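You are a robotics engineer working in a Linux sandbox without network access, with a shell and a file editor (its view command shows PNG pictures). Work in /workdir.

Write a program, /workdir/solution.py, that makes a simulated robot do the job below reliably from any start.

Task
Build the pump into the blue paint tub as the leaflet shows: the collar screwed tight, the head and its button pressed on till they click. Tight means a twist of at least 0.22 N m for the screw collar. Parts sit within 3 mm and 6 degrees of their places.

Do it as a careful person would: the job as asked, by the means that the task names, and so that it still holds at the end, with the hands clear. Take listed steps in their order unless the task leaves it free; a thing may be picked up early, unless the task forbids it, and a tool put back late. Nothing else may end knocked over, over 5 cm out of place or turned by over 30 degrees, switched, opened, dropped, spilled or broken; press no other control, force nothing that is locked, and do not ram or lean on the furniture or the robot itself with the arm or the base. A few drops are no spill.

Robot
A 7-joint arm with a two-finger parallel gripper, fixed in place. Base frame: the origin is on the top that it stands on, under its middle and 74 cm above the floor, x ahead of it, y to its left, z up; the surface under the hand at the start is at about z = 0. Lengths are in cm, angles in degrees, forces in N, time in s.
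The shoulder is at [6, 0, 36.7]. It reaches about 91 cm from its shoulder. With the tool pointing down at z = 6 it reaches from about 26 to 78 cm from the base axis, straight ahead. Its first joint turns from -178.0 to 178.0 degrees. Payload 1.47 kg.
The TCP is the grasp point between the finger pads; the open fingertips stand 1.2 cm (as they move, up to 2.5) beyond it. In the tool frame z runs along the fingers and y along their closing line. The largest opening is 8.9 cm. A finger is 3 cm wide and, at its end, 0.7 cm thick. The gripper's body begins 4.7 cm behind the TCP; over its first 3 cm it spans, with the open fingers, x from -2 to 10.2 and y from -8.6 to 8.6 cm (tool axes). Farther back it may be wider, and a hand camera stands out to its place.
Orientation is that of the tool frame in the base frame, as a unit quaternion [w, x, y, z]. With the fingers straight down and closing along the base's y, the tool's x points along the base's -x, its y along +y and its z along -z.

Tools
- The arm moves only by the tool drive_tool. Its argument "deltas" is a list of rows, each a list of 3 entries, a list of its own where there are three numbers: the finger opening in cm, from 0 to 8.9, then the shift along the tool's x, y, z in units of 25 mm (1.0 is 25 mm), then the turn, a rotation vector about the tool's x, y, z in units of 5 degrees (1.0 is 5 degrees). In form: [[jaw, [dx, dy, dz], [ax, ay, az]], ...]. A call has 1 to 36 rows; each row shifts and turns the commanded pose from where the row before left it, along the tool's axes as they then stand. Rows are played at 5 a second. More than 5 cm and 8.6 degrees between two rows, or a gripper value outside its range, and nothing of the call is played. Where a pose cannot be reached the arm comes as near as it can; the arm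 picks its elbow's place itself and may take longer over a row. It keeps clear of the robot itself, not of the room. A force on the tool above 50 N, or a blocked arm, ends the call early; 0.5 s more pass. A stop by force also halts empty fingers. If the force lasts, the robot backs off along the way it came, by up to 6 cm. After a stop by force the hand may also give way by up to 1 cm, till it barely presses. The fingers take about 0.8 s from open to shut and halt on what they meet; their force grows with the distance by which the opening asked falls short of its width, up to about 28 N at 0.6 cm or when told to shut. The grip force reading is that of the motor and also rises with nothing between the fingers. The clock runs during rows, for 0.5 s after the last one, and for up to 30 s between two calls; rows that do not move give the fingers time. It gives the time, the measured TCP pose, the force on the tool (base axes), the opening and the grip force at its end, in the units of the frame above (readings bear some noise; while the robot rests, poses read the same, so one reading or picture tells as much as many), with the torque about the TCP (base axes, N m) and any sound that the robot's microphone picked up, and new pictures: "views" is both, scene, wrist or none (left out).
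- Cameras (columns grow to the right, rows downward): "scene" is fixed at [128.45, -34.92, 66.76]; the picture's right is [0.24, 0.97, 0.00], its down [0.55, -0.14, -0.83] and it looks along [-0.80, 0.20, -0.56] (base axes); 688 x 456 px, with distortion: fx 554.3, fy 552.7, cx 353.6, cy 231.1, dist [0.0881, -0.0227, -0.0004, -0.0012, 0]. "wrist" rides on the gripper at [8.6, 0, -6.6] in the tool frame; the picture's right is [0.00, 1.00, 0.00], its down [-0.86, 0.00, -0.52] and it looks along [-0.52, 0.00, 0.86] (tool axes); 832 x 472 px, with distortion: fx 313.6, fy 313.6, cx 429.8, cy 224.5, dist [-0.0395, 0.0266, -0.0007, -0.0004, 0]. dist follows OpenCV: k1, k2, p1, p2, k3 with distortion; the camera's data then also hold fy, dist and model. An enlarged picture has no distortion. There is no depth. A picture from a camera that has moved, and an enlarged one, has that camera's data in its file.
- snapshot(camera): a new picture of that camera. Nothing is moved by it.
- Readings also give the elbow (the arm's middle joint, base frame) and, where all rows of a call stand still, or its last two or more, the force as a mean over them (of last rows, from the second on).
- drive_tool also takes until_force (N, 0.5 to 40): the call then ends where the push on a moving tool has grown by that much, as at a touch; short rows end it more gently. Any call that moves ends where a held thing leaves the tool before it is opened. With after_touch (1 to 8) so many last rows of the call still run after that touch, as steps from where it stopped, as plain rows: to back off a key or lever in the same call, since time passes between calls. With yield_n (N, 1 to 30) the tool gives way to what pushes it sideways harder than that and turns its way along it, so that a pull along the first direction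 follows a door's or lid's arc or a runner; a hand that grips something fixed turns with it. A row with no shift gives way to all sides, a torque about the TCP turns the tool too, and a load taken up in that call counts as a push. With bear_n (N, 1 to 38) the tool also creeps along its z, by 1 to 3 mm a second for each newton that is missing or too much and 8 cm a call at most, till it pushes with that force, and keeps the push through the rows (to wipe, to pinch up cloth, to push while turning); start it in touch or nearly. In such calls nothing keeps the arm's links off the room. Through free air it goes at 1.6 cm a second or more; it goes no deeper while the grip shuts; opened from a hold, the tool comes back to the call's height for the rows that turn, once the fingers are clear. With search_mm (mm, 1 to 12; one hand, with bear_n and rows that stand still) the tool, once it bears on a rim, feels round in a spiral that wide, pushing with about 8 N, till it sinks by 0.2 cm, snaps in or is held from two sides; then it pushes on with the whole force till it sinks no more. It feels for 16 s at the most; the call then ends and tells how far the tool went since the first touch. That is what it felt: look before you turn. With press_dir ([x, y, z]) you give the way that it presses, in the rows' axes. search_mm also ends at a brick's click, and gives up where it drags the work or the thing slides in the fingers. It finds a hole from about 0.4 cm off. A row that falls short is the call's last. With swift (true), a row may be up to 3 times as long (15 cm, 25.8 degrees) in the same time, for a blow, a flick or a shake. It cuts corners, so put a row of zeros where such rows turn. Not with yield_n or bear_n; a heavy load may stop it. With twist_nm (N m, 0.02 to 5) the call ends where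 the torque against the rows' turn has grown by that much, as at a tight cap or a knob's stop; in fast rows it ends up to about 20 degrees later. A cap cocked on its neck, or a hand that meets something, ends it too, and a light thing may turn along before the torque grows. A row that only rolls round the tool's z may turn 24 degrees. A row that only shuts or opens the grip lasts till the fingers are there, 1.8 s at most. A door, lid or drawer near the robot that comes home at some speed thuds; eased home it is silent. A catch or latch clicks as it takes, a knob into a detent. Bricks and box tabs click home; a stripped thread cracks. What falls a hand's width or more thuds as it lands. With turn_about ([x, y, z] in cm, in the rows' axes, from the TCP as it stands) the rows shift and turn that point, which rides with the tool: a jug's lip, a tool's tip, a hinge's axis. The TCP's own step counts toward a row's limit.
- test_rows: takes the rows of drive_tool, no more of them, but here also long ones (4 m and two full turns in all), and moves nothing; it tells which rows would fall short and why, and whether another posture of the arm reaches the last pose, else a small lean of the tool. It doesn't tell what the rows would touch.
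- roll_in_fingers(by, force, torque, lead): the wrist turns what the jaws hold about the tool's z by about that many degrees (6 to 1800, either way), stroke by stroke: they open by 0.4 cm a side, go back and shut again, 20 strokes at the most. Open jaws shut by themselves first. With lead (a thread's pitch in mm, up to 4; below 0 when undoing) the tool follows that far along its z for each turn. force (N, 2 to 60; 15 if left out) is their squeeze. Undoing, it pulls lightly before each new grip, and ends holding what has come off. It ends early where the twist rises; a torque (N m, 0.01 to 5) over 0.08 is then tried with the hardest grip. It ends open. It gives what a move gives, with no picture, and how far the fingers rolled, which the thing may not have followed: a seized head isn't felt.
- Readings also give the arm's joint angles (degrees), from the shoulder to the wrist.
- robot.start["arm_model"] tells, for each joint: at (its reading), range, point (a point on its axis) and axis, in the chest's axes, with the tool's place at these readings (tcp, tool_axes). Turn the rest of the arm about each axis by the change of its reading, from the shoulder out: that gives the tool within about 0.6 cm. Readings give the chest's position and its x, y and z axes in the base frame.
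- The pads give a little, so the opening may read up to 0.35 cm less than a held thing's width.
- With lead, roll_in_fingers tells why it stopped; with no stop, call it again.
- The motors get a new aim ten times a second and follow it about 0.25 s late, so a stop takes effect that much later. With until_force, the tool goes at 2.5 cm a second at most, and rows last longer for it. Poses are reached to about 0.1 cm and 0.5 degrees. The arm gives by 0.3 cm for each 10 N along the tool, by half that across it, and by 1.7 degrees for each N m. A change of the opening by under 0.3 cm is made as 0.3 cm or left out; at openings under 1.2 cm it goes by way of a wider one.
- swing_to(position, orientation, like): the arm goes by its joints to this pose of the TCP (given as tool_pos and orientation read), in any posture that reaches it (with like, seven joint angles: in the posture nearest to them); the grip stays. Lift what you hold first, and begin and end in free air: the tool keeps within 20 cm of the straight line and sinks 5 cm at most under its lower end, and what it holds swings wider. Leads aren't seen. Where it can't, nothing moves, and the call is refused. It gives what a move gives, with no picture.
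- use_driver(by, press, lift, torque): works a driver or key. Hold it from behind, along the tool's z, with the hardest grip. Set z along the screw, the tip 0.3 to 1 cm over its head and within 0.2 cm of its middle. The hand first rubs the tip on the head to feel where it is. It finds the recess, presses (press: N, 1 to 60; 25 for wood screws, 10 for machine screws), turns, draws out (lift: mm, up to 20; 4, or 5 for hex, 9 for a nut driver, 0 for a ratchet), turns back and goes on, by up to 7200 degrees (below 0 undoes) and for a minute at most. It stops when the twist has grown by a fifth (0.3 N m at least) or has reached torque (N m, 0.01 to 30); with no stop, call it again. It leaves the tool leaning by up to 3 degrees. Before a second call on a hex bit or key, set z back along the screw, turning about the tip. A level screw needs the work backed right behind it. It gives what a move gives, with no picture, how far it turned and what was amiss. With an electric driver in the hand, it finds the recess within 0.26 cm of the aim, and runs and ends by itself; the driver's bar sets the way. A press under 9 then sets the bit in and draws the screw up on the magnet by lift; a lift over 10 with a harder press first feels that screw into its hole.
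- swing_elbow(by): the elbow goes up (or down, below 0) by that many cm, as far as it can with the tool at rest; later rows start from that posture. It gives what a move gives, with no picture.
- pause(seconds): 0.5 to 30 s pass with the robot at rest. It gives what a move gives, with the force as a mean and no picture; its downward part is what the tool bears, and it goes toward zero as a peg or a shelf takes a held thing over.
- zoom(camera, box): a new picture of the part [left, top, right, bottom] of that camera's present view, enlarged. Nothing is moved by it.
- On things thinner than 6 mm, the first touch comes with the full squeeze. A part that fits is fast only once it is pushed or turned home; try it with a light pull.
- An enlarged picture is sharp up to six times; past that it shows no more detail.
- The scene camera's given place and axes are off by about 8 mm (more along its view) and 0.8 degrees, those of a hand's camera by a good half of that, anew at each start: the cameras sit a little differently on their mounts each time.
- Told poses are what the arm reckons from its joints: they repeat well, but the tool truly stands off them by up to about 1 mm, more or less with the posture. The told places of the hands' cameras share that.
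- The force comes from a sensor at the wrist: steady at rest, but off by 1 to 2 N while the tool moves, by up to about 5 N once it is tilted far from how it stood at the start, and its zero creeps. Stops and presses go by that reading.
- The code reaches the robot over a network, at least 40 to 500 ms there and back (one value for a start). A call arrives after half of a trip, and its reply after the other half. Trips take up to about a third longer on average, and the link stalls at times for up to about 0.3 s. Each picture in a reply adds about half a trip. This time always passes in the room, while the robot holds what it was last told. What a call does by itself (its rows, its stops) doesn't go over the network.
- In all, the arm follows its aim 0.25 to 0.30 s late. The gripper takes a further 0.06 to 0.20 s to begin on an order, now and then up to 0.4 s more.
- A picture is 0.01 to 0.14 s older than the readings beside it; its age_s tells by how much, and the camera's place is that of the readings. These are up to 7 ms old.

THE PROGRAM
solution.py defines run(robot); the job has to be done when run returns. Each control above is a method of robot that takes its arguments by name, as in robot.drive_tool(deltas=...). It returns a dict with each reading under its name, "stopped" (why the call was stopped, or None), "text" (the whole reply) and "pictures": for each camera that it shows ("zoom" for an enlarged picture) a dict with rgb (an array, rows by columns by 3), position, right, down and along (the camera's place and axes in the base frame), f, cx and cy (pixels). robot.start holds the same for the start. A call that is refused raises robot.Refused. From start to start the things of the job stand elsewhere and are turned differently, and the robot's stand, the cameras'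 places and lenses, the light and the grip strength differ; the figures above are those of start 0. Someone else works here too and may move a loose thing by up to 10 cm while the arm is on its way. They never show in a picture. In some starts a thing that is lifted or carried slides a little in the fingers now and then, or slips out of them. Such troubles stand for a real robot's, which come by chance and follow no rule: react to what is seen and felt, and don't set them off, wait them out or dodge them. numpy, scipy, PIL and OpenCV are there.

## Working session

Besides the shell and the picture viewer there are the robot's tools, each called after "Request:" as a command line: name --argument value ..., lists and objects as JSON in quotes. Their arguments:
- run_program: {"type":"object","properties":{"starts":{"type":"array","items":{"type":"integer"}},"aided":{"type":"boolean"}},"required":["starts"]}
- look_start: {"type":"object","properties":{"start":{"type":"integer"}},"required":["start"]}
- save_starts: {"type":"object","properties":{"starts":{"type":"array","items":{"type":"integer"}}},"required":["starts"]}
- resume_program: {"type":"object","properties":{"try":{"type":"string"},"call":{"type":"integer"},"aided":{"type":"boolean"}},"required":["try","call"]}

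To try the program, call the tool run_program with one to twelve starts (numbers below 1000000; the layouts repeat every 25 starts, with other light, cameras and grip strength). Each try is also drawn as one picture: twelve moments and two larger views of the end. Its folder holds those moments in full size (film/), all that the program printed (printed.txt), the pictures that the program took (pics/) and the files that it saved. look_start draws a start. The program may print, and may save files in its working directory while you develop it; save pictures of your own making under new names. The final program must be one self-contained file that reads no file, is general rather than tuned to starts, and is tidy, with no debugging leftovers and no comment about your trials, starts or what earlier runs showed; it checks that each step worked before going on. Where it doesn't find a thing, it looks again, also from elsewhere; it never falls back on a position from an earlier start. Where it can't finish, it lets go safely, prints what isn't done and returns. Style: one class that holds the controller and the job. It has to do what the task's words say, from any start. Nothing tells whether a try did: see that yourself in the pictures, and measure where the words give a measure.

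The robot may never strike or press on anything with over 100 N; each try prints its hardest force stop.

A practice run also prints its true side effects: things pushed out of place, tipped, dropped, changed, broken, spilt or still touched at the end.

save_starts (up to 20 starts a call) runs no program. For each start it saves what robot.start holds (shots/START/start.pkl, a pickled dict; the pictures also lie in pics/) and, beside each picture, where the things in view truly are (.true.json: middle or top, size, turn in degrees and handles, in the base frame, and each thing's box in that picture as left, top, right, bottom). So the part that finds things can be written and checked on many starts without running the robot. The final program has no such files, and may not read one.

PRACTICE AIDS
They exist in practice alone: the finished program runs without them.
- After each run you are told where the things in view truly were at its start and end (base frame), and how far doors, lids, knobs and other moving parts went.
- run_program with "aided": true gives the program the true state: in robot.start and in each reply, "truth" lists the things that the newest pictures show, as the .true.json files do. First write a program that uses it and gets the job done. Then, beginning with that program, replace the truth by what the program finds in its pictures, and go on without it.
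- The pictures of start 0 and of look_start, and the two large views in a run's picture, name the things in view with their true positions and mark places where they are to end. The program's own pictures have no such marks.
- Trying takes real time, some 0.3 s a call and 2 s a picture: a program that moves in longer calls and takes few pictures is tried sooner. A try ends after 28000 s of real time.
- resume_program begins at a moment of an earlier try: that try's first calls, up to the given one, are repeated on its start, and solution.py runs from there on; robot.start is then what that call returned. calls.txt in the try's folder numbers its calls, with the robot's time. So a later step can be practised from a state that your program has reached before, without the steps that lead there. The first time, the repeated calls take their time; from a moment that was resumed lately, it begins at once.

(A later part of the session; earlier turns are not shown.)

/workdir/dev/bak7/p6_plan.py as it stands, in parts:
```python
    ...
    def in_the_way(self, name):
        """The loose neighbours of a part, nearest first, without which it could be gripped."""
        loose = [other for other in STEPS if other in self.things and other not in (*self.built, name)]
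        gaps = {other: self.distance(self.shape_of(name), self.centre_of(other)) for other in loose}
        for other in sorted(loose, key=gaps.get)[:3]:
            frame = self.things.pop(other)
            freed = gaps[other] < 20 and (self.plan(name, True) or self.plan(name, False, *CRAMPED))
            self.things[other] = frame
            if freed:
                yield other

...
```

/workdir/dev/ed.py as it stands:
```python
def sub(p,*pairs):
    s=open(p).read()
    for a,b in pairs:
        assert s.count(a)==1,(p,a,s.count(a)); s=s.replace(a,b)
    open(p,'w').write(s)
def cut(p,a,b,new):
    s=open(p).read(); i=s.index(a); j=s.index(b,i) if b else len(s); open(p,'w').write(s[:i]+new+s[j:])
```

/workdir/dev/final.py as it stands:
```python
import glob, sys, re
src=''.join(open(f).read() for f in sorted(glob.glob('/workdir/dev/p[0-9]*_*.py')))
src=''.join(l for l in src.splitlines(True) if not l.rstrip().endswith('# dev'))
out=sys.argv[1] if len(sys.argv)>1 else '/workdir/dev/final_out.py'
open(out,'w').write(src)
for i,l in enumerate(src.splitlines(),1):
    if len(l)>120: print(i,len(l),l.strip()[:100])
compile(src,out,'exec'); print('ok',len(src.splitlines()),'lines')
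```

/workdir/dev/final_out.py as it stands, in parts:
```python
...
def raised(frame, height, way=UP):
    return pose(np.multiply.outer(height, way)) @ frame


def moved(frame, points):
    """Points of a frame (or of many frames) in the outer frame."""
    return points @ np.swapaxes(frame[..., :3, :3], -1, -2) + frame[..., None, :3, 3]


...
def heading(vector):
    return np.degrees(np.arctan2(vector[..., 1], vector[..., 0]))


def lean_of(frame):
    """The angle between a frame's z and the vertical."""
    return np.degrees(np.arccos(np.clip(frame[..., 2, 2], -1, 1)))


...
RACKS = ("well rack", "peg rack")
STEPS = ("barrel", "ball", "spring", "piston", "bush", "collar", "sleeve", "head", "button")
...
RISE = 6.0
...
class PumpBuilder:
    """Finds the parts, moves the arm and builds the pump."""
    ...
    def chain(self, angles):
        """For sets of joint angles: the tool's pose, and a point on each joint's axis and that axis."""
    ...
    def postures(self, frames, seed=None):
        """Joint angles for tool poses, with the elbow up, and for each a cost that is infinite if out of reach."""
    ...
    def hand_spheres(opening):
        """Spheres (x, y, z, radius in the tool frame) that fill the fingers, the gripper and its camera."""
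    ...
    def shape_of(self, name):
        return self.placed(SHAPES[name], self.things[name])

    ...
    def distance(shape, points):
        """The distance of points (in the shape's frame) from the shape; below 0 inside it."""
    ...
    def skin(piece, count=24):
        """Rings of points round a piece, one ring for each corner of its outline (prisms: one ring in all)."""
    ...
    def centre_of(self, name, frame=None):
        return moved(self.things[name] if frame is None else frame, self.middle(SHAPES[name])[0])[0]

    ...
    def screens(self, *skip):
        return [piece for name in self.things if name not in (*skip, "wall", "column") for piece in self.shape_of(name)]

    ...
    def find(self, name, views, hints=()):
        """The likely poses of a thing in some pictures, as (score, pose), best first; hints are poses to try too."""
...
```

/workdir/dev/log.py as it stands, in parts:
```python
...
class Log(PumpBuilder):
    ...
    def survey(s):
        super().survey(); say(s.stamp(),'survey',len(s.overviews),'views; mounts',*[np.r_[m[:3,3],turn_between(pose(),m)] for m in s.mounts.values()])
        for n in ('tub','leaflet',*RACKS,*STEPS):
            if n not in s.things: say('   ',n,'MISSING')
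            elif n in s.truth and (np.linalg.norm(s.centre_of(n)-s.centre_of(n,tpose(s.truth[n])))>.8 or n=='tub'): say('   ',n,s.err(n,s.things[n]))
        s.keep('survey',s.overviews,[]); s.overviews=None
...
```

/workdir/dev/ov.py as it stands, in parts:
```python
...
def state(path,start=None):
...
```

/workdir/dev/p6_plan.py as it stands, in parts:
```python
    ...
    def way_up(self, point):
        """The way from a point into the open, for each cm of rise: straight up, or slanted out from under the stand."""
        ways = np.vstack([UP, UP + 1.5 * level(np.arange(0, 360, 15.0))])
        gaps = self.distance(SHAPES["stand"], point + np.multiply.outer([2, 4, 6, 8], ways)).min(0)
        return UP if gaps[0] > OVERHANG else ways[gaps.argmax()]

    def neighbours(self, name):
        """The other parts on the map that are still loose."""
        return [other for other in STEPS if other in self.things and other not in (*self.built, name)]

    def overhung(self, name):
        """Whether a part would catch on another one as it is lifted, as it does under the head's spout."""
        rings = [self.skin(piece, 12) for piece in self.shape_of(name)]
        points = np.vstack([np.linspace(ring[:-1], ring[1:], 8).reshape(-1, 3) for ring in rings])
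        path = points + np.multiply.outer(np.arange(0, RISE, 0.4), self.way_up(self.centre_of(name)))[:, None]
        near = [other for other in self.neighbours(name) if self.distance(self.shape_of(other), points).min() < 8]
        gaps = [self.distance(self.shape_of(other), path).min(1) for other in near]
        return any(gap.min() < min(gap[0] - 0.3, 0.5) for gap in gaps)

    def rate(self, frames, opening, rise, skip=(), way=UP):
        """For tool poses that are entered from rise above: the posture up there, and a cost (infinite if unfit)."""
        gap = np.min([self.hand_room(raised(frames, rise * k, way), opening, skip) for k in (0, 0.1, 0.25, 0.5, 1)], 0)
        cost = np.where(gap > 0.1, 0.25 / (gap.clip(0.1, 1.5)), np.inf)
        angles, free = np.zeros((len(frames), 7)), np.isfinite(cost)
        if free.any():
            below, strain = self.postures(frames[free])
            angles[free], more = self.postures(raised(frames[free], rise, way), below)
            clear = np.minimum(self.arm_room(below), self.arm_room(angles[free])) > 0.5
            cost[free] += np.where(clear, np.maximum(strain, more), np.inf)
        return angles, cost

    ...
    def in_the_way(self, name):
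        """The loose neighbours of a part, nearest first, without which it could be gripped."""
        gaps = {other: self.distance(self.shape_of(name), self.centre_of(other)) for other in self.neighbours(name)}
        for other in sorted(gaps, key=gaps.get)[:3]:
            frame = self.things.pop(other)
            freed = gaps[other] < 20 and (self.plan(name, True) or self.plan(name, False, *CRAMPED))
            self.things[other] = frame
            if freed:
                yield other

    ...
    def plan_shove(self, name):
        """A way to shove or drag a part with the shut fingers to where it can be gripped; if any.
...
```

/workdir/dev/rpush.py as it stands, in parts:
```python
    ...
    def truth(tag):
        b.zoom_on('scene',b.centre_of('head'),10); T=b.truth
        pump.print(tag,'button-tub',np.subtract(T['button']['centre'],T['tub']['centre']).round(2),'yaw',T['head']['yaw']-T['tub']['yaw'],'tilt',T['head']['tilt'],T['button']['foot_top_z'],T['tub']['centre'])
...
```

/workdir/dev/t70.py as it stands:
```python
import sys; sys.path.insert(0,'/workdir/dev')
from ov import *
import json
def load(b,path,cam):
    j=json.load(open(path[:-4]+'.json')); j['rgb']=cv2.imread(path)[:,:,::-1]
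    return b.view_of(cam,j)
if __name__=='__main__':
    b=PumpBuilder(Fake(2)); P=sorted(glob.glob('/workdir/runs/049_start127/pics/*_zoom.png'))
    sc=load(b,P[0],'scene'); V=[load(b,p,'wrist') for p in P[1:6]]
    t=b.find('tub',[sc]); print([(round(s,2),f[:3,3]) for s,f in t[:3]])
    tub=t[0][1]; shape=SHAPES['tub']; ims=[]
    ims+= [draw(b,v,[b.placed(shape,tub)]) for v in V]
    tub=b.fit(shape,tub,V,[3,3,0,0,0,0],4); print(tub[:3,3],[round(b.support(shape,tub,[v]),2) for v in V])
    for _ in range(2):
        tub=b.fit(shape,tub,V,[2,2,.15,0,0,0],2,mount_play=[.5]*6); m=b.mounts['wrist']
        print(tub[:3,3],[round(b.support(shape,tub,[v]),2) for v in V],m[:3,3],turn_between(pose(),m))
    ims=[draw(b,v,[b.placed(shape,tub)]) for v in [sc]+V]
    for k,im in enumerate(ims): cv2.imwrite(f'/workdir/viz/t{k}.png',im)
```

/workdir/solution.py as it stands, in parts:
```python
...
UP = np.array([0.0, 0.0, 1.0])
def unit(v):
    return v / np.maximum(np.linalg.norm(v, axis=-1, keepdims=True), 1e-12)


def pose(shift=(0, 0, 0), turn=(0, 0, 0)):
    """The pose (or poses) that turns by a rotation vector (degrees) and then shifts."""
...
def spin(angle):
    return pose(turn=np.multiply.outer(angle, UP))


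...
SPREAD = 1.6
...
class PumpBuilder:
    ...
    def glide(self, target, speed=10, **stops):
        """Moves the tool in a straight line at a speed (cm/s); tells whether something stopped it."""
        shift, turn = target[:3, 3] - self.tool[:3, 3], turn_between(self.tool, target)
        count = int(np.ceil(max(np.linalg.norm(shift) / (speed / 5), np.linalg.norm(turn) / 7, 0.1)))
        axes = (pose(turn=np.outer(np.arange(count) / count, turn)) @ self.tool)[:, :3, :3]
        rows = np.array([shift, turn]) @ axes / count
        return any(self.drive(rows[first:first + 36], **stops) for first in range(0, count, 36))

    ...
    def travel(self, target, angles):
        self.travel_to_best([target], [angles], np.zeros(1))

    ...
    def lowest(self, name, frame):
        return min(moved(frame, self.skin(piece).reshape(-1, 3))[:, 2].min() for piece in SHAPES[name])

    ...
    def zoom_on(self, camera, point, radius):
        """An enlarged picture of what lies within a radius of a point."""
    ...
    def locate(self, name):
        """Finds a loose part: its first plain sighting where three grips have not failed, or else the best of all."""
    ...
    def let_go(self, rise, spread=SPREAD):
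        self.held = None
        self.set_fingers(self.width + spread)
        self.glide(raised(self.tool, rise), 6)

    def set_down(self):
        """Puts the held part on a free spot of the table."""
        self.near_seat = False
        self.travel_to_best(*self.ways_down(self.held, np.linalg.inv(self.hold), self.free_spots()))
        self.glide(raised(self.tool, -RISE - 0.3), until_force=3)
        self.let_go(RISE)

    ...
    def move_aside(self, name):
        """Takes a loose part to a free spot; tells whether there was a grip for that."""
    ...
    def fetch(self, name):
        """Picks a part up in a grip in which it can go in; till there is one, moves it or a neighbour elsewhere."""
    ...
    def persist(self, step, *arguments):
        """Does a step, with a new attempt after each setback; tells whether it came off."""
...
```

```bash
cd /workdir && ls runs/063_start168/film | tr '\n' ' '; head -8 runs/063_start168/log.txt | cut -c1-200; cat > dev/t82.py <<'EOF'
from t70 import *
PumpBuilder.report=lambda *a:0
b,V,T=state('/workdir/runs/063_start168/v030_pick_piston.pkl')
print('leaflet map',b.things['leaflet'][:3,3],heading(b.things['leaflet'][:3,0]),T['leaflet'])
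print('tool',b.tool[:3,3],b.tool[:3,:3].round(2),b.angles)
others=[n for n in b.things if n!='leaflet']
for dz in (0,-3,-6):
    F=raised(b.tool,dz); A=b.postures(F[None],b.angles)[0]
    sp=b.hand_spheres(2.8); g=b.distance(b.shape_of('leaflet'),moved(F,sp[:,:3]))-sp[:,3]
    _,sh,_,el,fo,_,wr=np.moveaxis(b.chain(A)[1],1,0)
    print(dz,'hand',g.min().round(2),sp[g.argmin()],'fore',fo,'wrist',wr,b.distance(b.shape_of('leaflet'),np.vstack([fo,wr]))-7)
b2,_,T2=state('/workdir/runs/063_start168/v031_loc_piston.pkl')
print(b2.angles,T2['piston'])
EOF
cd dev && OMP_NUM_THREADS=1 python t82.py
```

```text
00_0s.png 01_43s.png 02_88s.png 03_124s.png 04_154s.png 05_216s.png 06_267s.png 07_371s.png 08_458s.png 09_634s.png 10_743s.png 11_853s.png [19|25|28|v1] tuned [0.8  0.91 0.9  0.9  0.9  0.26]
[20|25|32|v1] tuned [0.81 0.81 0.79 0.8 ]
[36|51|93|v1] survey 5 views; mounts [ 0.03  0.09 -0.44  0.2   0.05  0.19] [ 0.5  -0.05  0.26 -0.68  0.14  0.78]
    tub err [-0.01  0.01  0.02] lean 0/0
[36|51|93|v2] == barrel 262 123
   stack ['scene'] [-0.    0.01] 0.80 err [-0.01  0.02  0.02] 
[43|84|116|v3] locate barrel 1.29 ['0.89@85', '0.34@91'] [24.74 46.02  0.92] err [-0.01 -0.06  0.03] lean 85/85
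   plan barrel direct  lean 80 [ 0.    0.96 10.16] 0.3s
leaflet map [42.98 57.7  -0.01] 0.016047381436947884 {'name': 'leaflet', 'centre': [43.0, 57.7, 13.3], 'size': [42.0, 19.3, 26.5], 'yaw': 0.0, 'tilt': 0, 'foot_top_z': [0.0, 26.5]}
tool [19.14 51.93  9.09] [[-0.94 -0.14  0.31]
 [-0.13  0.99  0.04]
 [-0.31 -0.   -0.95]] [ 80.6  32.8  -1.1 116.3 -35.4  29.9 -77.4]
0 hand 1.28 [-1.15  1.75  2.14  0.35] fore [[14.1  43.82 33.08]] wrist [[14.47 51.31 23.31]] [14.49  4.44]
-3 hand 0.5 [-1.15 -1.75  2.14  0.35] fore [[14.5  43.99 30.22]] wrist [[14.47 51.31 20.31]] [12.87  3.36]
-6 hand 0.73 [-0.85 -2.05  1.29  0.65] fore [[14.91 44.2  27.36]] wrist [[14.47 51.31 17.31]] [11.23  2.39]
[ 72.7  10.7   2.3 131.6  20.2  51.2  40.3] {'name': 'pump piston', 'centre': [8.1, 38.7, 0.9], 'size': [2.2, 2.2, 8.5], 'yaw': 1.0, 'tilt': 94, 'foot_top_z': [-0.7, 2.5]}
```

View /workdir/runs/063_start168/film.png

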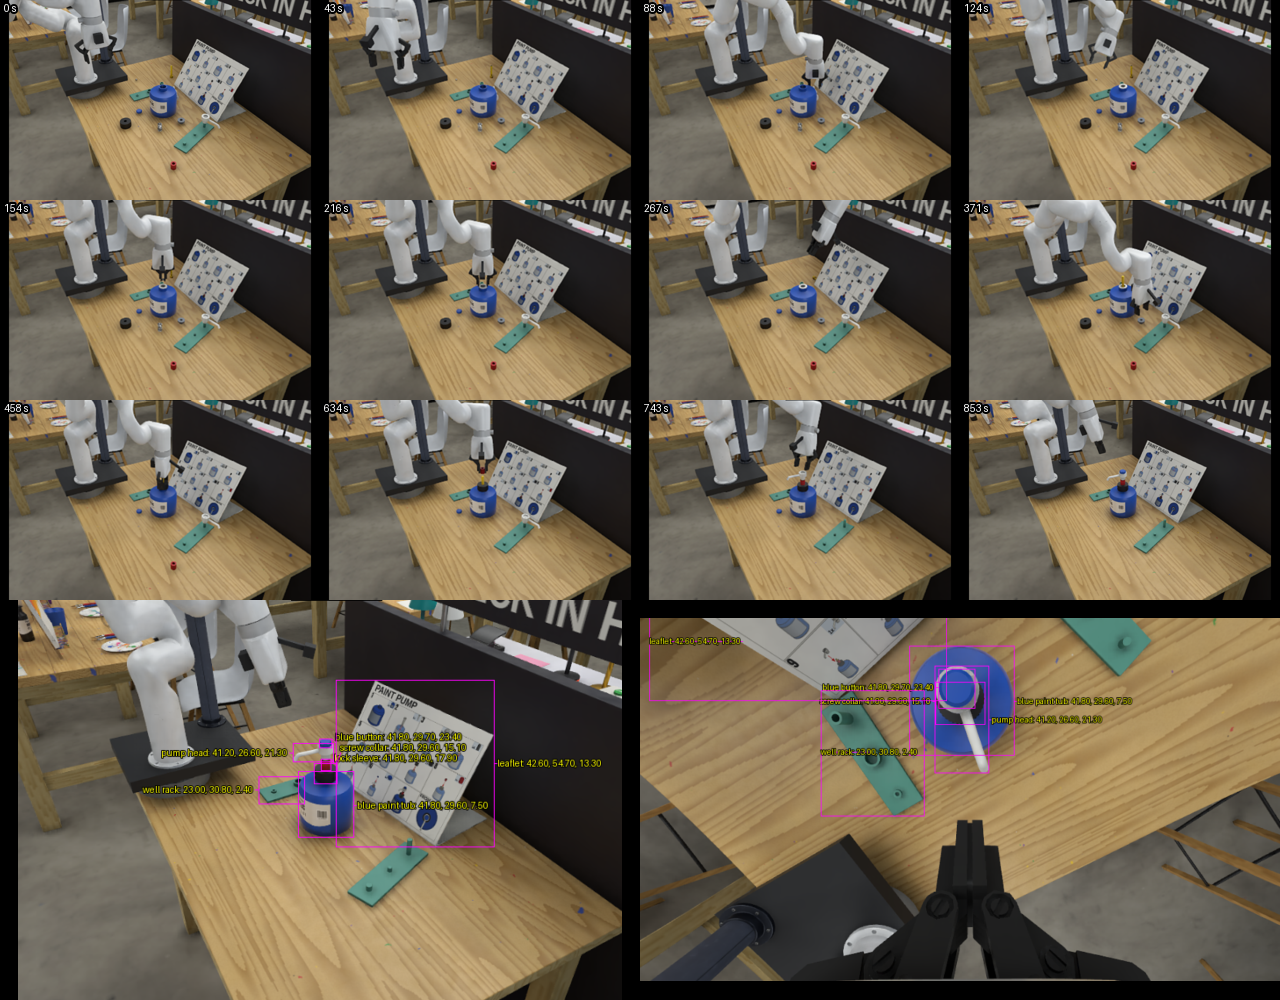

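```bash
cd /workdir && python - <<'EOF'
import sys,json; sys.path.insert(0,'dev')
from ed import *
p='/workdir/dev/p6_plan.py'
cut(p,'    def neighbours(self, name):','    def rate(self, frames','''    def overhung(self, name):
        """Whether a part would catch on something as it is lifted: on the head's spout, the leaflet or the stand."""
        rings = [self.skin(piece, 12) for piece in self.shape_of(name)]
        points = np.vstack([np.linspace(ring[:-1], ring[1:], 8).reshape(-1, 3) for ring in rings])
        path = points + np.multiply.outer(np.arange(0, RISE, 0.4), self.way_up(self.centre_of(name)))[:, None]
        near = [piece for piece in self.screens(name, *RACKS) if self.distance([piece], points).min() < 12]
        gaps = [self.distance([piece], path).min(1) for piece in near]
        return any(gap.min() < min(gap[0] - 0.3, 0.5) for gap in gaps)

''')
sub(p,('''        gaps = {other: self.distance(self.shape_of(name), self.centre_of(other)) for other in self.neighbours(name)}
        for other in sorted(gaps, key=gaps.get)[:3]:
''','''        loose = [other for other in STEPS if other in self.things and other not in (*self.built, name)]
        gaps = {other: self.distance(self.shape_of(name), self.centre_of(other)) for other in loose}
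        for other in sorted(loose, key=gaps.get)[:3]:
'''))
EOF
cat > dev/t81.py <<'EOF'
from t70 import *
PumpBuilder.report=lambda *a:0
b=state(glob.glob('/workdir/runs/056_start137/*plan_bush.pkl')[0])[0]
v=load(b,'/workdir/runs/062_start162/pics/303_zoom.png','wrist')
b.things['bush']=b.find('bush',[v])[0][1]
t=time.time(); print('overhung',b.overhung('bush'),'%.3fs'%(time.time()-t),'in the way',list(b.in_the_way('bush')))
k=0
for f in sorted(glob.glob('/workdir/runs/0[1-9]*/v*_plan_*.pkl')):
    D=pickle.load(open(f,'rb')); n=f.split('plan_')[1][:-4]; b.things=D['things']; b.built=D['built']; k+=1
    if n in b.things and b.overhung(n):
        way=b.way_up(b.centre_of(n))
        print(f[14:],b.centre_of(n),way,{o:round(float(g),2) for o in b.things if o!=n and (g:=b.distance(b.shape_of(o),np.vstack([b.skin(p).reshape(-1,3) for p in b.shape_of(n)])+np.arange(0,6,.3)[:,None,None]*way).min())<.7})
print(k)
b=state('/workdir/runs/063_start168/v029_plan_piston.pkl')[0]
t=time.time(); print(list(b.in_the_way('piston'))); s=b.plan_shove('piston'); print(s and (s[0][:3,3],180-lean_of(s[0]),s[2][:3,3],b.shoved),time.time()-t)
EOF
cd dev && OMP_NUM_THREADS=1 python t81.py
```

```text
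overhung True 0.004s in the way ['head']
042_start74/v021_plan_collar.pkl [10.72 15.4   2.86] [1.5 0.  1. ] {'stand': -1.22}
063_start168/v029_plan_piston.pkl [19.58 51.98  1.03] [0. 0. 1.] {'leaflet': -0.26}
1174
[]
(array([18.67, 49.78,  3.12]), np.float64(59.999999999999986), array([-1.04,  5.91,  0.  ]), [(array([19.85, 50.46,  0.6 ]), array([-0.17,  0.98,  0.  ]))]) 1.340700626373291
```

```bash
cd /workdir && grep -n "v21\]" -A7 runs/042_start74/log.txt | cut -c1-150 | head -14; cat > dev/rstow.py <<'EOF'
from log import *
def stow(b,n,targets):
    """targets: (part pose, slide vector) options; slides the part in low over the table."""
    b.tried=[]; b.now=n; b.fetch(n); lying=b.things[n]; w=b.width
    Fs=[];S=[]
    for T,slide in targets:
        for a in np.arange(0,360,10.):
            F=T@spin(a)@np.linalg.inv(b.hold)
            if F[2,2]<-.8 and abs(F[:3,1]@unit(slide))<.15 and abs(F[2,1])<.1: Fs.append(raised(F,.45)); S.append(slide)
    Fs=np.array(Fs); S=np.array(S); out=pose(-S)@Fs
    A,C=b.rate(out,w+SPREAD,RISE,[n]); C+=b.rate(Fs,w+SPREAD,RISE,[n])[1]
    if not np.isfinite(C).any(): pump.print('cannot stow',n); b.set_down(); return False
    k=C.argmin(); b.travel(raised(out[k],RISE),A[k]); b.glide(out[k],6); b.glide(Fs[k],4); b.glide(raised(b.tool,-.4),until_force=3); b.let_go(RISE)
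    pump.print('stowed',n,b.centre_of(n),'overhung',b.overhung(n)); return True
def show(b,tag):
    b.zoom_on('scene',0*UP,1000); pump.print(tag,[(n,b.truth[n]['centre'][:2],b.truth[n]['yaw']) for n in('leaflet','peg rack','well rack')])
def run(robot):
    b=Log(robot)
    try:
        b.survey(); show(b,'start'); L=b.things['leaflet']; opts=[]
        for side in(-1,1):
            for y in(-5.5,-5,-6):
                T=L@pose((side*22.5,y,0))@spin(90*side)@pose(turn=(84.6,0,0)); T=raised(T,.3-b.lowest('barrel',T))
                T=pose(-L[:3,0]*side*4.5)@T; opts.append((T,-L[:3,0]*side*5))
        stow(b,'barrel',opts); show(b,'barrel stowed')
        b.tried,b.near_seat,b.clicked=[],False,False; pump.print('barrel',b.persist(b.build_in,'barrel')); show(b,'barrel in')
        b.locate('head'); H=b.things['head']; x=unit(H[:3,0]*[1,1,0]); P=H[:3,3]*[1,1,0]+9.0*x
        for o in STEPS[1:]:
            if o not in('head','bush') and o in b.things and np.linalg.norm(b.centre_of(o)-P-1.5*x)<6.5: b.tried=[]; b.move_aside(o)
        if stow(b,'bush',[(pose(P),-3*x)]):
            b.tried,b.near_seat=[],False; pump.print('bush fetched',b.persist(b.fetch,'bush')); b.set_down(); show(b,'end')
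    except Exception: pump.print(traceback.format_exc())
EOF
printf "import sys; sys.path.insert(0,'/workdir/dev')\nfrom rstow import run\n" > solution.py
```

```text
(no output)
```

Request:
run_program --starts '[168,162]' --aided true

```text
start 168: the program ran to its end; ended at 222 s after 141 calls; force stops 0; side effects: none; picture: runs/064_start168/film.png
truly, at the start (base frame, cm): blue paint tub middle [41.8, 29.7, 7.5], turned -5.0 degrees; pump barrel middle [30.9, 42.9, 1.5], turned 62.0 degrees; pump spring middle [55.0, 20.6, 2.0], turned -86.0 degrees; pump piston middle [13.3, 51.2, 4.3], turned 79.0 degrees; guide bush middle [55.4, 32.5, 1.0], turned -163.0 degrees; lock sleeve middle [78.3, 14.5, 1.3], turned 145.0 degrees; screw collar middle [43.6, 7.6, 1.5], turned 159.0 degrees; pump head middle [67.3, 41.3, 5.6], turned 111.0 degrees; blue button middle [37.2, 17.7, 0.9], turned -54.0 degrees
truly, at the end (base frame, cm): blue paint tub middle [41.8, 29.7, 7.5], turned -5.0 degrees; pump barrel middle [41.8, 29.7, 8.5], turned 54.0 degrees; pump spring middle [55.0, 20.6, 2.0], turned -86.0 degrees; pump piston middle [13.3, 51.2, 4.3], turned 79.0 degrees; guide bush middle [65.7, -1.0, 1.0], turned 165.0 degrees; lock sleeve middle [78.3, 14.5, 1.3], turned 145.0 degrees; screw collar middle [43.6, 7.6, 1.5], turned 159.0 degrees; pump head middle [67.3, 41.3, 5.6], turned 111.0 degrees; blue button middle [37.2, 17.7, 0.9], turned -54.0 degrees; peg rack middle [67.1, 32.7, 2.7], turned 21.0 degrees
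[41|55|101|v2] start [('leaflet', [43.0, 57.7], 0.0), ('peg rack', [67.1, 32.7], 21.0), ('well rack', [23.0, 31.0], 0.0)]
[61|112|128|v5] cannot stow barrel
[68|126|146|v5] barrel stowed [('leaflet', [43.0, 57.7], 0.0), ('peg rack', [67.1, 32.7], 21.0), ('well rack', [23.0, 31.0], 0.0)]
[108|176|211|v11] barrel True
[109|176|212|v11] barrel in [('leaflet', [43.0, 57.7], 0.0), ('peg rack', [67.1, 32.7], 21.0), ('well rack', [23.0, 31.0], 0.0)]
[135|212|249|v15] cannot stow bush

start 162: the program ran to its end; ended at 397 s after 260 calls; force stops 0; side effects: none; picture: runs/064_start162/film.png
truly, at the start (base frame, cm): blue paint tub middle [57.8, -6.6, 7.5], turned 137.0 degrees; pump barrel middle [36.4, -8.9, 1.5], turned -21.0 degrees; valve ball middle [27.0, 4.5, 0.7], turned 54.0 degrees; pump spring middle [40.5, -34.3, 2.0], turned -152.0 degrees; pump piston middle [46.1, 0.5, 4.3], turned -133.0 degrees; guide bush middle [78.9, -28.0, 1.0], turned 165.0 degrees; lock sleeve middle [82.4, -21.4, 1.3], turned -22.0 degrees; screw collar middle [45.2, -16.4, 1.5], turned -127.0 degrees; pump head middle [73.4, -15.7, 5.6], turned 49.0 degrees; blue button middle [24.3, -4.9, 0.9], turned 30.0 degrees; well rack middle [38.2, 5.7, 2.4], turned -45.0 degrees; leaflet middle [78.4, 2.6, 13.3], turned -45.0 degrees; peg rack middle [65.8, -19.7, 2.7], turned -41.0 degrees
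truly, at the end (base frame, cm): blue paint tub middle [57.8, -6.6, 7.5], turned 137.0 degrees; pump barrel middle [57.8, -6.6, 8.5], turned -3.0 degrees; valve ball middle [27.0, 4.5, 0.7], turned 54.0 degrees; pump spring middle [40.5, -34.3, 2.0], turned -152.0 degrees; pump piston middle [46.1, 0.5, 4.3], turned -133.0 degrees; guide bush middle [53.2, -38.5, 1.0], turned 131.0 degrees; lock sleeve middle [30.7, 39.1, 1.3], turned 52.0 degrees; screw collar middle [45.2, -16.4, 1.5], turned -127.0 degrees; pump head middle [40.6, 29.0, 1.8], turned 119.0 degrees; peg rack middle [65.7, -19.8, 2.7], turned -41.0 degrees
[41|58|90|v2] start [('leaflet', [78.4, 2.6], -45.0), ('peg rack', [65.8, -19.7], -41.0), ('well rack', [38.2, 5.7], -45.0)]
[70|121|132|v5] stowed barrel [57.16 16.76  1.82] overhung True
[71|121|133|v5] barrel stowed [('leaflet', [78.4, 2.6], -45.0), ('peg rack', [65.8, -19.7], -41.0), ('well rack', [38.2, 5.7], -45.0)]
[132|202|226|v15] barrel True
[133|202|226|v15] barrel in [('leaflet', [78.4, 2.6], -45.0), ('peg rack', [65.8, -19.7], -41.0), ('well rack', [38.2, 5.7], -45.0)]
[196|300|324|v21] stowed bush [ 77.72 -19.52   1.06] overhung True
[250|386|411|v29] bush fetched True
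[256|397|422|v29] end [('leaflet', [78.4, 2.6], -45.0), ('peg rack', [65.7, -19.8], -41.0), ('well rack', [38.2, 5.7], -45.0)]
```

```bash
cd /workdir && python dev/final.py && cp dev/final_out.py solution.py && cp dev/final_out.py dev/final_v10.py && cp dev/p[0-9]*_*.py dev/bak8/; grep -v "^   stack\|^   tw\|rolled\|^ [0-9]\|MOVED" runs/064_start162/log.txt | sed -n '/stowed barrel/,$p' | cut -c1-130 | grep "plan\|SHOVE\|!!\|pick" | head -40; grep -n "v2[0-2]" runs/042_start74/log.txt | cut -c1-120 | head -8; tail -12 runs/042_start74/log.txt | cut -c1-120
```

```text
ok 1960 lines
[70|121|132|v5] !! stowed barrel [57.16 16.76  1.82] overhung True
[71|121|133|v5] !! barrel stowed [('leaflet', [78.4, 2.6], -45.0), ('peg rack', [65.8, -19.7], -41.0), ('well rack', [38.2, 5.7], 
   plan barrel direct  NONE 0.0s
   plan barrel REGRASP  NONE 0.0s
   plan barrel direct cramped NONE 0.0s
   plan barrel REGRASP cramped NONE 0.0s
   plan barrel direct  NONE 0.0s
   plan barrel REGRASP cramped NONE 0.0s
   SHOVE barrel (array([56.15, 14.  ,  3.4 ]), 'tilt 20', array([3. , 5.2])) 1s
   plan barrel direct  lean 70 [ 0.    0.99 11.41] 0.6s
[99|164|179|v12] pick barrel sup 0.90 d 0.13 err [-0.07 -0.14  0.25] lean 85/85 tool lean 15
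[132|202|226|v15] !! barrel True
[133|202|226|v15] !! barrel in [('leaflet', [78.4, 2.6], -45.0), ('peg rack', [65.8, -19.7], -41.0), ('well rack', [38.2, 5.7], -4
   plan sleeve REGRASP  lean 150 [-0.05 -0.01 -0.4 ] 1.0s
[149|228|254|v17] pick sleeve sup 0.94 d 0.20 err [-0.24 -0.04  0.21] lean 180/0 tool lean 30
   plan bush direct  lean 30 [-0.01  0.    3.69] 0.5s
[181|280|304|v20] pick bush sup 0.89 d 0.15 err [-0.2  -0.03  0.04] lean 0/0 tool lean 30
[196|300|324|v21] !! stowed bush [ 77.72 -19.52   1.06] overhung True
   plan bush direct  NONE 0.0s
   plan bush REGRASP  NONE 0.0s
   plan bush direct cramped NONE 0.0s
   plan bush REGRASP cramped NONE 0.0s
   plan bush direct  lean 20 [ 0.3  -0.08  3.64] 0.3s
   plan head REGRASP  lean 0 [0.   0.   2.67] 5.2s
[212|330|358|v25] pick head sup 0.88 d 0.03 err [-0.06 -0.03  0.16] lean 3/3 yaw 0.7 tool lean 3
   plan bush direct  lean 20 [ 0.3  -0.08  3.64] 0.3s
[240|374|402|v28] pick bush sup 0.89 d 0.08 err [-0.12 -0.04  0.23] lean 0/0 tool lean 20
[250|386|411|v29] !! bush fetched True
[256|397|422|v29] !! end [('leaflet', [78.4, 2.6], -45.0), ('peg rack', [65.7, -19.8], -41.0), ('well rack', [38.2, 5.7], -45.0)]
31:[512|1503|858|v20] locate collar 0.62 ['0.46@92', '0.38@83', '0.25@89'] [ 9.68 16.48  2.91] err [2.42 0.5  1.36] lean
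   plan collar direct cramped NONE 0.2s
   plan collar REGRASP cramped NONE 0.3s
   SHOVE collar None 9s
[560|1600|951|v23] !! setback: the collar can't be gripped where it lies
[567|1626|969|v23] locate sleeve 1.25 ['0.96@0', '0.31@87', '0.32@93'] [ 59.38 -40.99  -0.1 ] err [ 0.18  0.01 -0.1 ] le
   plan sleeve direct  NONE 0.3s
[567|1626|969|v25] !! Traceback (most recent call last):
  File "/workdir/dev/pr5.py", line 8, in run
    g=p[1]; F=here@spin(np.arange(0,360,10.))@g; A,C=b.rate(F,GRIPS[n][0]+SPREAD,RISE); i=C.argmin()
      ~^^^
TypeError: 'NoneType' object is not subscriptable
```

```bash
cd /workdir && cmp solution.py dev/final_v10.py && echo same && wc -l solution.py && awk 'length>120' solution.py | wc -l && grep -n "dev\b\|open(\|import " solution.py | head -30
```

```text
same
1960 solution.py
0
6:import contextlib
7:import functools
8:import itertools
10:import cv2
11:import numpy as np
12:from scipy.spatial.transform import Rotation
```

Request:
run_program --starts '[171,172,173,174,175,176,177,178]'

```text
start 171: the program ran to its end; ended at 885 s after 668 calls; force stops 0; side effects: none; picture: runs/065_start171/film.png
truly, at the start (base frame, cm): blue paint tub middle [42.0, 20.6, 7.5], turned -73.0 degrees; pump barrel middle [56.8, 43.9, 1.5], turned -85.0 degrees; valve ball middle [15.1, 29.1, 0.7], turned 49.0 degrees; pump spring middle [55.4, 26.5, 2.0], turned -44.0 degrees; pump piston middle [56.0, 33.2, 4.3], turned -35.0 degrees; guide bush middle [74.0, 3.9, 1.0], turned -169.0 degrees; lock sleeve middle [52.9, 38.6, 1.3], turned 76.0 degrees; screw collar middle [20.5, 48.6, 1.5], turned 55.0 degrees; pump head middle [71.7, 42.7, 5.6], turned 90.0 degrees; blue button middle [45.7, 42.3, 0.9],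 turned 59.0 degrees; well rack middle [28.0, 31.0, 2.4], turned 0.0 degrees
truly, at the end (base frame, cm): blue paint tub middle [42.0, 20.6, 7.5], turned -75.0 degrees; lock sleeve middle [41.9, 20.5, 17.9], turned 31.0 degrees; screw collar middle [42.0, 20.6, 15.1], turned 121.0 degrees; pump head middle [38.9, 19.7, 21.3], turned -75.0 degrees; blue button middle [41.9, 20.5, 23.4], turned -1.0 degrees; well rack middle [28.0, 31.0, 2.4], turned 0.0 degrees
setback: the arm was stopped on its way (the held thing left the tool; the commanded pose is now the measured one)
setback: the spring slipped in the fingers or out of them
The pump is built in.

start 172: the program ran to its end; ended at 810 s after 593 calls; force stops 0; side effects: none; picture: runs/065_start172/film.png
truly, at the start (base frame, cm): blue paint tub middle [43.0, 35.2, 7.5], turned 66.0 degrees; pump barrel middle [23.4, 27.9, 2.3], turned -55.0 degrees; valve ball middle [35.2, 19.3, 0.7], turned -86.0 degrees; pump spring middle [44.7, 20.0, 2.0], turned -20.0 degrees; pump piston middle [42.3, 11.0, 4.3], turned 146.0 degrees; guide bush middle [62.5, 32.3, 1.4], turned 93.0 degrees; lock sleeve middle [73.8, 31.5, 1.3], turned 99.0 degrees; screw collar middle [9.0, 42.2, 1.5], turned 82.0 degrees; pump head middle [65.1, 26.8, 5.6], turned 93.0 degrees; blue button middle [13.3, 34.5, 0.9], turned -7.0 degrees; peg rack middle [62.3, 18.6, 2.7], turned 3.0 degrees; well rack middle [23.0, 31.0, 2.4], turned 0.0 degrees
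truly, at the end (base frame, cm): blue paint tub middle [43.0, 35.2, 7.5], turned 62.0 degrees; lock sleeve middle [43.0, 35.2, 17.9], turned 26.0 degrees; screw collar middle [43.0, 35.2, 15.1], turned 116.0 degrees; pump head middle [45.8, 33.7, 21.3], turned 62.0 degrees; blue button middle [43.0, 35.2, 23.4], turned -126.0 degrees; leaflet middle [39.1, 56.8, 13.3], turned 0.0 degrees; well rack middle [23.0, 31.0, 2.4], turned 0.0 degrees; peg rack middle [62.3, 18.7, 2.7], turned 3.0 degrees
The pump is built in.

start 173: the program ran to its end; ended at 822 s after 545 calls; force stops 0; side effects: none; picture: runs/065_start173/film.png
truly, at the start (base frame, cm): blue paint tub middle [43.3, 24.7, 7.5], turned 119.0 degrees; pump barrel middle [58.2, 41.5, 1.5], turned -120.0 degrees; valve ball middle [54.4, 5.0, 0.7], turned 16.0 degrees; pump spring middle [23.6, -4.1, 2.0], turned -63.0 degrees; pump piston middle [72.7, 12.6, 4.3], turned -80.0 degrees; guide bush middle [26.0, -14.7, 1.0], turned 50.0 degrees; lock sleeve middle [29.8, 17.0, 1.3], turned -84.0 degrees; screw collar middle [80.2, 29.7, 1.5], turned -105.0 degrees; pump head middle [48.0, -14.5, 5.6], turned -45.0 degrees; blue button middle [51.8, 13.1, 0.9], turned -55.0 degrees; peg rack middle [44.7, -6.5, 2.7], turned -135.0 degrees
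truly, at the end (base frame, cm): blue paint tub middle [43.3, 24.6, 7.5], turned 116.0 degrees; lock sleeve middle [43.3, 24.6, 17.9], turned -86.0 degrees; screw collar middle [43.3, 24.6, 15.1], turned 123.0 degrees; pump head middle [46.1, 26.0, 21.3], turned 116.0 degrees; blue button middle [43.3, 24.6, 23.4], turned 20.0 degrees
The pump is built in.

start 174: the program ran to its end; ended at 944 s after 589 calls; force stops 0; side effects: none; picture: runs/065_start174/film.png
truly, at the start (base frame, cm): blue paint tub middle [42.4, -14.0, 7.5], turned 64.0 degrees; pump barrel middle [29.8, 6.0, 1.8], turned -76.0 degrees; valve ball middle [65.8, -7.4, 0.7], turned 105.0 degrees; pump spring middle [52.2, -23.7, 2.0], turned 129.0 degrees; pump piston middle [58.5, -19.4, 4.3], turned -3.0 degrees; guide bush middle [65.2, -17.6, 1.4], turned -91.0 degrees; lock sleeve middle [59.2, -41.0, 1.3], turned 101.0 degrees; screw collar middle [18.7, 16.4, 1.5], turned -166.0 degrees; pump head middle [76.3, -16.9, 5.6], turned 57.0 degrees; blue button middle [51.9, -2.8, 0.9], turned 4.0 degrees; well rack middle [38.2, 5.7, 2.4], turned -45.0 degrees; leaflet middle [72.0, 9.2, 13.3], turned -45.0 degrees
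truly, at the end (base frame, cm): blue paint tub middle [42.4, -14.0, 7.5], turned 57.0 degrees; lock sleeve middle [42.3, -14.1, 17.9], turned 69.0 degrees; screw collar middle [42.4, -14.0, 15.1], turned -77.0 degrees; pump head middle [45.0, -15.7, 21.3], turned 59.0 degrees; blue button middle [42.3, -14.1, 23.4], turned -71.0 degrees; well rack middle [38.2, 5.7, 2.4], turned -45.0 degrees
The pump is built in.

start 175: the program ran to its end; ended at 815 s after 579 calls; force stops 0; side effects: none; picture: runs/065_start175/film.png
truly, at the start (base frame, cm): blue paint tub middle [40.7, -32.8, 7.5], turned -64.0 degrees; pump barrel middle [60.8, -30.5, 1.9], turned 139.0 degrees; valve ball middle [76.6, -27.6, 0.7], turned -174.0 degrees; pump spring middle [34.3, 1.8, 1.0], turned 162.0 degrees; pump piston middle [39.6, -50.4, 4.3], turned -101.0 degrees; guide bush middle [48.3, -11.6, 1.0], turned -126.0 degrees; lock sleeve middle [39.3, 4.3, 1.3], turned -55.0 degrees; screw collar middle [58.2, -23.1, 1.5], turned -138.0 degrees; pump head middle [22.8, -18.1, 5.6], turned -107.0 degrees; blue button middle [58.9, -52.4, 0.9], turned -86.0 degrees; peg rack middle [28.2, -11.4, 2.7], turned 163.0 degrees
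truly, at the end (base frame, cm): blue paint tub middle [40.7, -32.8, 7.5], turned -65.0 degrees; lock sleeve middle [40.7, -32.7, 17.9], turned -65.0 degrees; screw collar middle [40.7, -32.8, 15.1], turned 47.0 degrees; pump head middle [37.9, -34.2, 21.3], turned -63.0 degrees; blue button middle [40.7, -32.8, 23.4], turned -101.0 degrees; leaflet middle [15.8, -37.1, 13.3], turned 137.0 degrees; peg rack middle [28.1, -11.5, 2.7], turned 163.0 degrees; well rack middle [53.8, -41.0, 2.4], turned 135.0 degrees
The pump is built in.

start 176: the program ran to its end; ended at 816 s after 597 calls; force stops 0; side effects: none; picture: runs/065_start176/film.png
truly, at the start (base frame, cm): blue paint tub middle [51.9, 22.8, 7.5], turned 56.0 degrees; pump barrel middle [28.4, 46.8, 1.5], turned 85.0 degrees; valve ball middle [19.4, 25.3, 0.7], turned -131.0 degrees; pump spring middle [83.7, 28.6, 2.0], turned 119.0 degrees; pump piston middle [34.3, 15.5, 4.3], turned -106.0 degrees; guide bush middle [51.8, 41.9, 1.0], turned 155.0 degrees; lock sleeve middle [74.2, 9.3, 1.3], turned -153.0 degrees; screw collar middle [16.7, 48.5, 1.5], turned -4.0 degrees; pump head middle [74.3, 33.2, 5.6], turned 85.0 degrees; blue button middle [18.0, 31.8, 0.9], turned 52.0 degrees; well rack middle [28.0, 31.0, 2.4], turned 0.0 degrees
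truly, at the end (base frame, cm): blue paint tub middle [51.9, 22.8, 7.5], turned 51.0 degrees; lock sleeve middle [51.9, 22.9, 17.9], turned 166.0 degrees; screw collar middle [51.9, 22.8, 15.1], turned 60.0 degrees; pump head middle [54.4, 20.9, 21.3], turned 52.0 degrees; blue button middle [51.9, 22.9, 23.4], turned -40.0 degrees; well rack middle [28.0, 31.0, 2.4], turned 0.0 degrees; peg rack middle [70.5, 25.5, 2.7], turned -5.0 degrees
setback: the arm was stopped on its way (the held thing left the tool; the commanded pose is now the measured one)
The pump is built in.

start 177: the program ran to its end; ended at 980 s after 598 calls; force stops 0; side effects: none; picture: runs/065_start177/film.png
truly, at the start (base frame, cm): blue paint tub middle [44.3, 24.0, 7.5], turned 4.0 degrees; pump barrel middle [48.5, 41.0, 1.5], turned 93.0 degrees; valve ball middle [31.3, 19.2, 0.7], turned 38.0 degrees; pump spring middle [51.4, 37.4, 2.0], turned 47.0 degrees; pump piston middle [37.2, 36.6, 4.3], turned -3.0 degrees; guide bush middle [63.1, 28.1, 1.8], turned -33.0 degrees; lock sleeve middle [56.6, 14.5, 1.3], turned 171.0 degrees; screw collar middle [18.9, 11.2, 1.5], turned -15.0 degrees; pump head middle [71.1, 33.4, 5.6], turned 76.0 degrees; blue button middle [13.4, 45.8, 0.9], turned 41.0 degrees; well rack middle [23.0, 31.0, 2.4], turned 0.0 degrees; leaflet middle [44.2, 55.7, 13.3], turned 1.0 degrees
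truly, at the end (base frame, cm): blue paint tub middle [44.3, 23.9, 7.5], turned 0.0 degrees; lock sleeve middle [44.2, 24.0, 17.9], turned 139.0 degrees; screw collar middle [44.3, 23.9, 15.1], turned -72.0 degrees; pump head middle [44.2, 20.8, 21.4], turned -1.0 degrees; blue button middle [44.2, 24.0, 23.4], turned -49.0 degrees; well rack middle [23.0, 31.0, 2.4], turned 0.0 degrees
The pump is built in.

start 178: the program ran to its end; ended at 849 s after 625 calls; force stops 0; side effects: none; picture: runs/065_start178/film.png
truly, at the start (base frame, cm): blue paint tub middle [47.8, 21.1, 7.5], turned -173.0 degrees; pump barrel middle [19.8, 46.3, 1.5], turned 157.0 degrees; valve ball middle [57.6, 36.7, 0.7], turned 91.0 degrees; pump spring middle [71.0, 43.7, 2.0], turned 7.0 degrees; pump piston middle [33.3, 13.9, 4.3], turned 43.0 degrees; guide bush middle [70.4, 14.1, 1.0], turned 1.0 degrees; lock sleeve middle [62.5, 43.9, 1.3], turned -82.0 degrees; screw collar middle [42.8, 36.7, 1.5], turned -1.0 degrees; pump head middle [70.4, 37.0, 5.6], turned 86.0 degrees; blue button middle [51.0, 37.2, 0.9], turned 157.0 degrees; well rack middle [28.0, 31.0, 2.4], turned 0.0 degrees; leaflet middle [48.0, 57.7, 13.3], turned 0.0 degrees
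truly, at the end (base frame, cm): blue paint tub middle [47.7, 21.2, 7.5], turned -180.0 degrees; lock sleeve middle [47.6, 21.3, 17.9], turned -134.0 degrees; screw collar middle [47.7, 21.2, 15.1], turned 71.0 degrees; pump head middle [47.6, 24.4, 21.4], turned 179.0 degrees; blue button middle [47.6, 21.2, 23.4], turned 162.0 degrees; well rack middle [28.0, 31.0, 2.4], turned 0.0 degrees; leaflet middle [48.0, 57.7, 13.3], turned 0.0 degrees; peg rack middle [66.7, 29.2, 2.7], turned -4.0 degrees
setback: the barrel stuck on its way down
The pump is built in.
```

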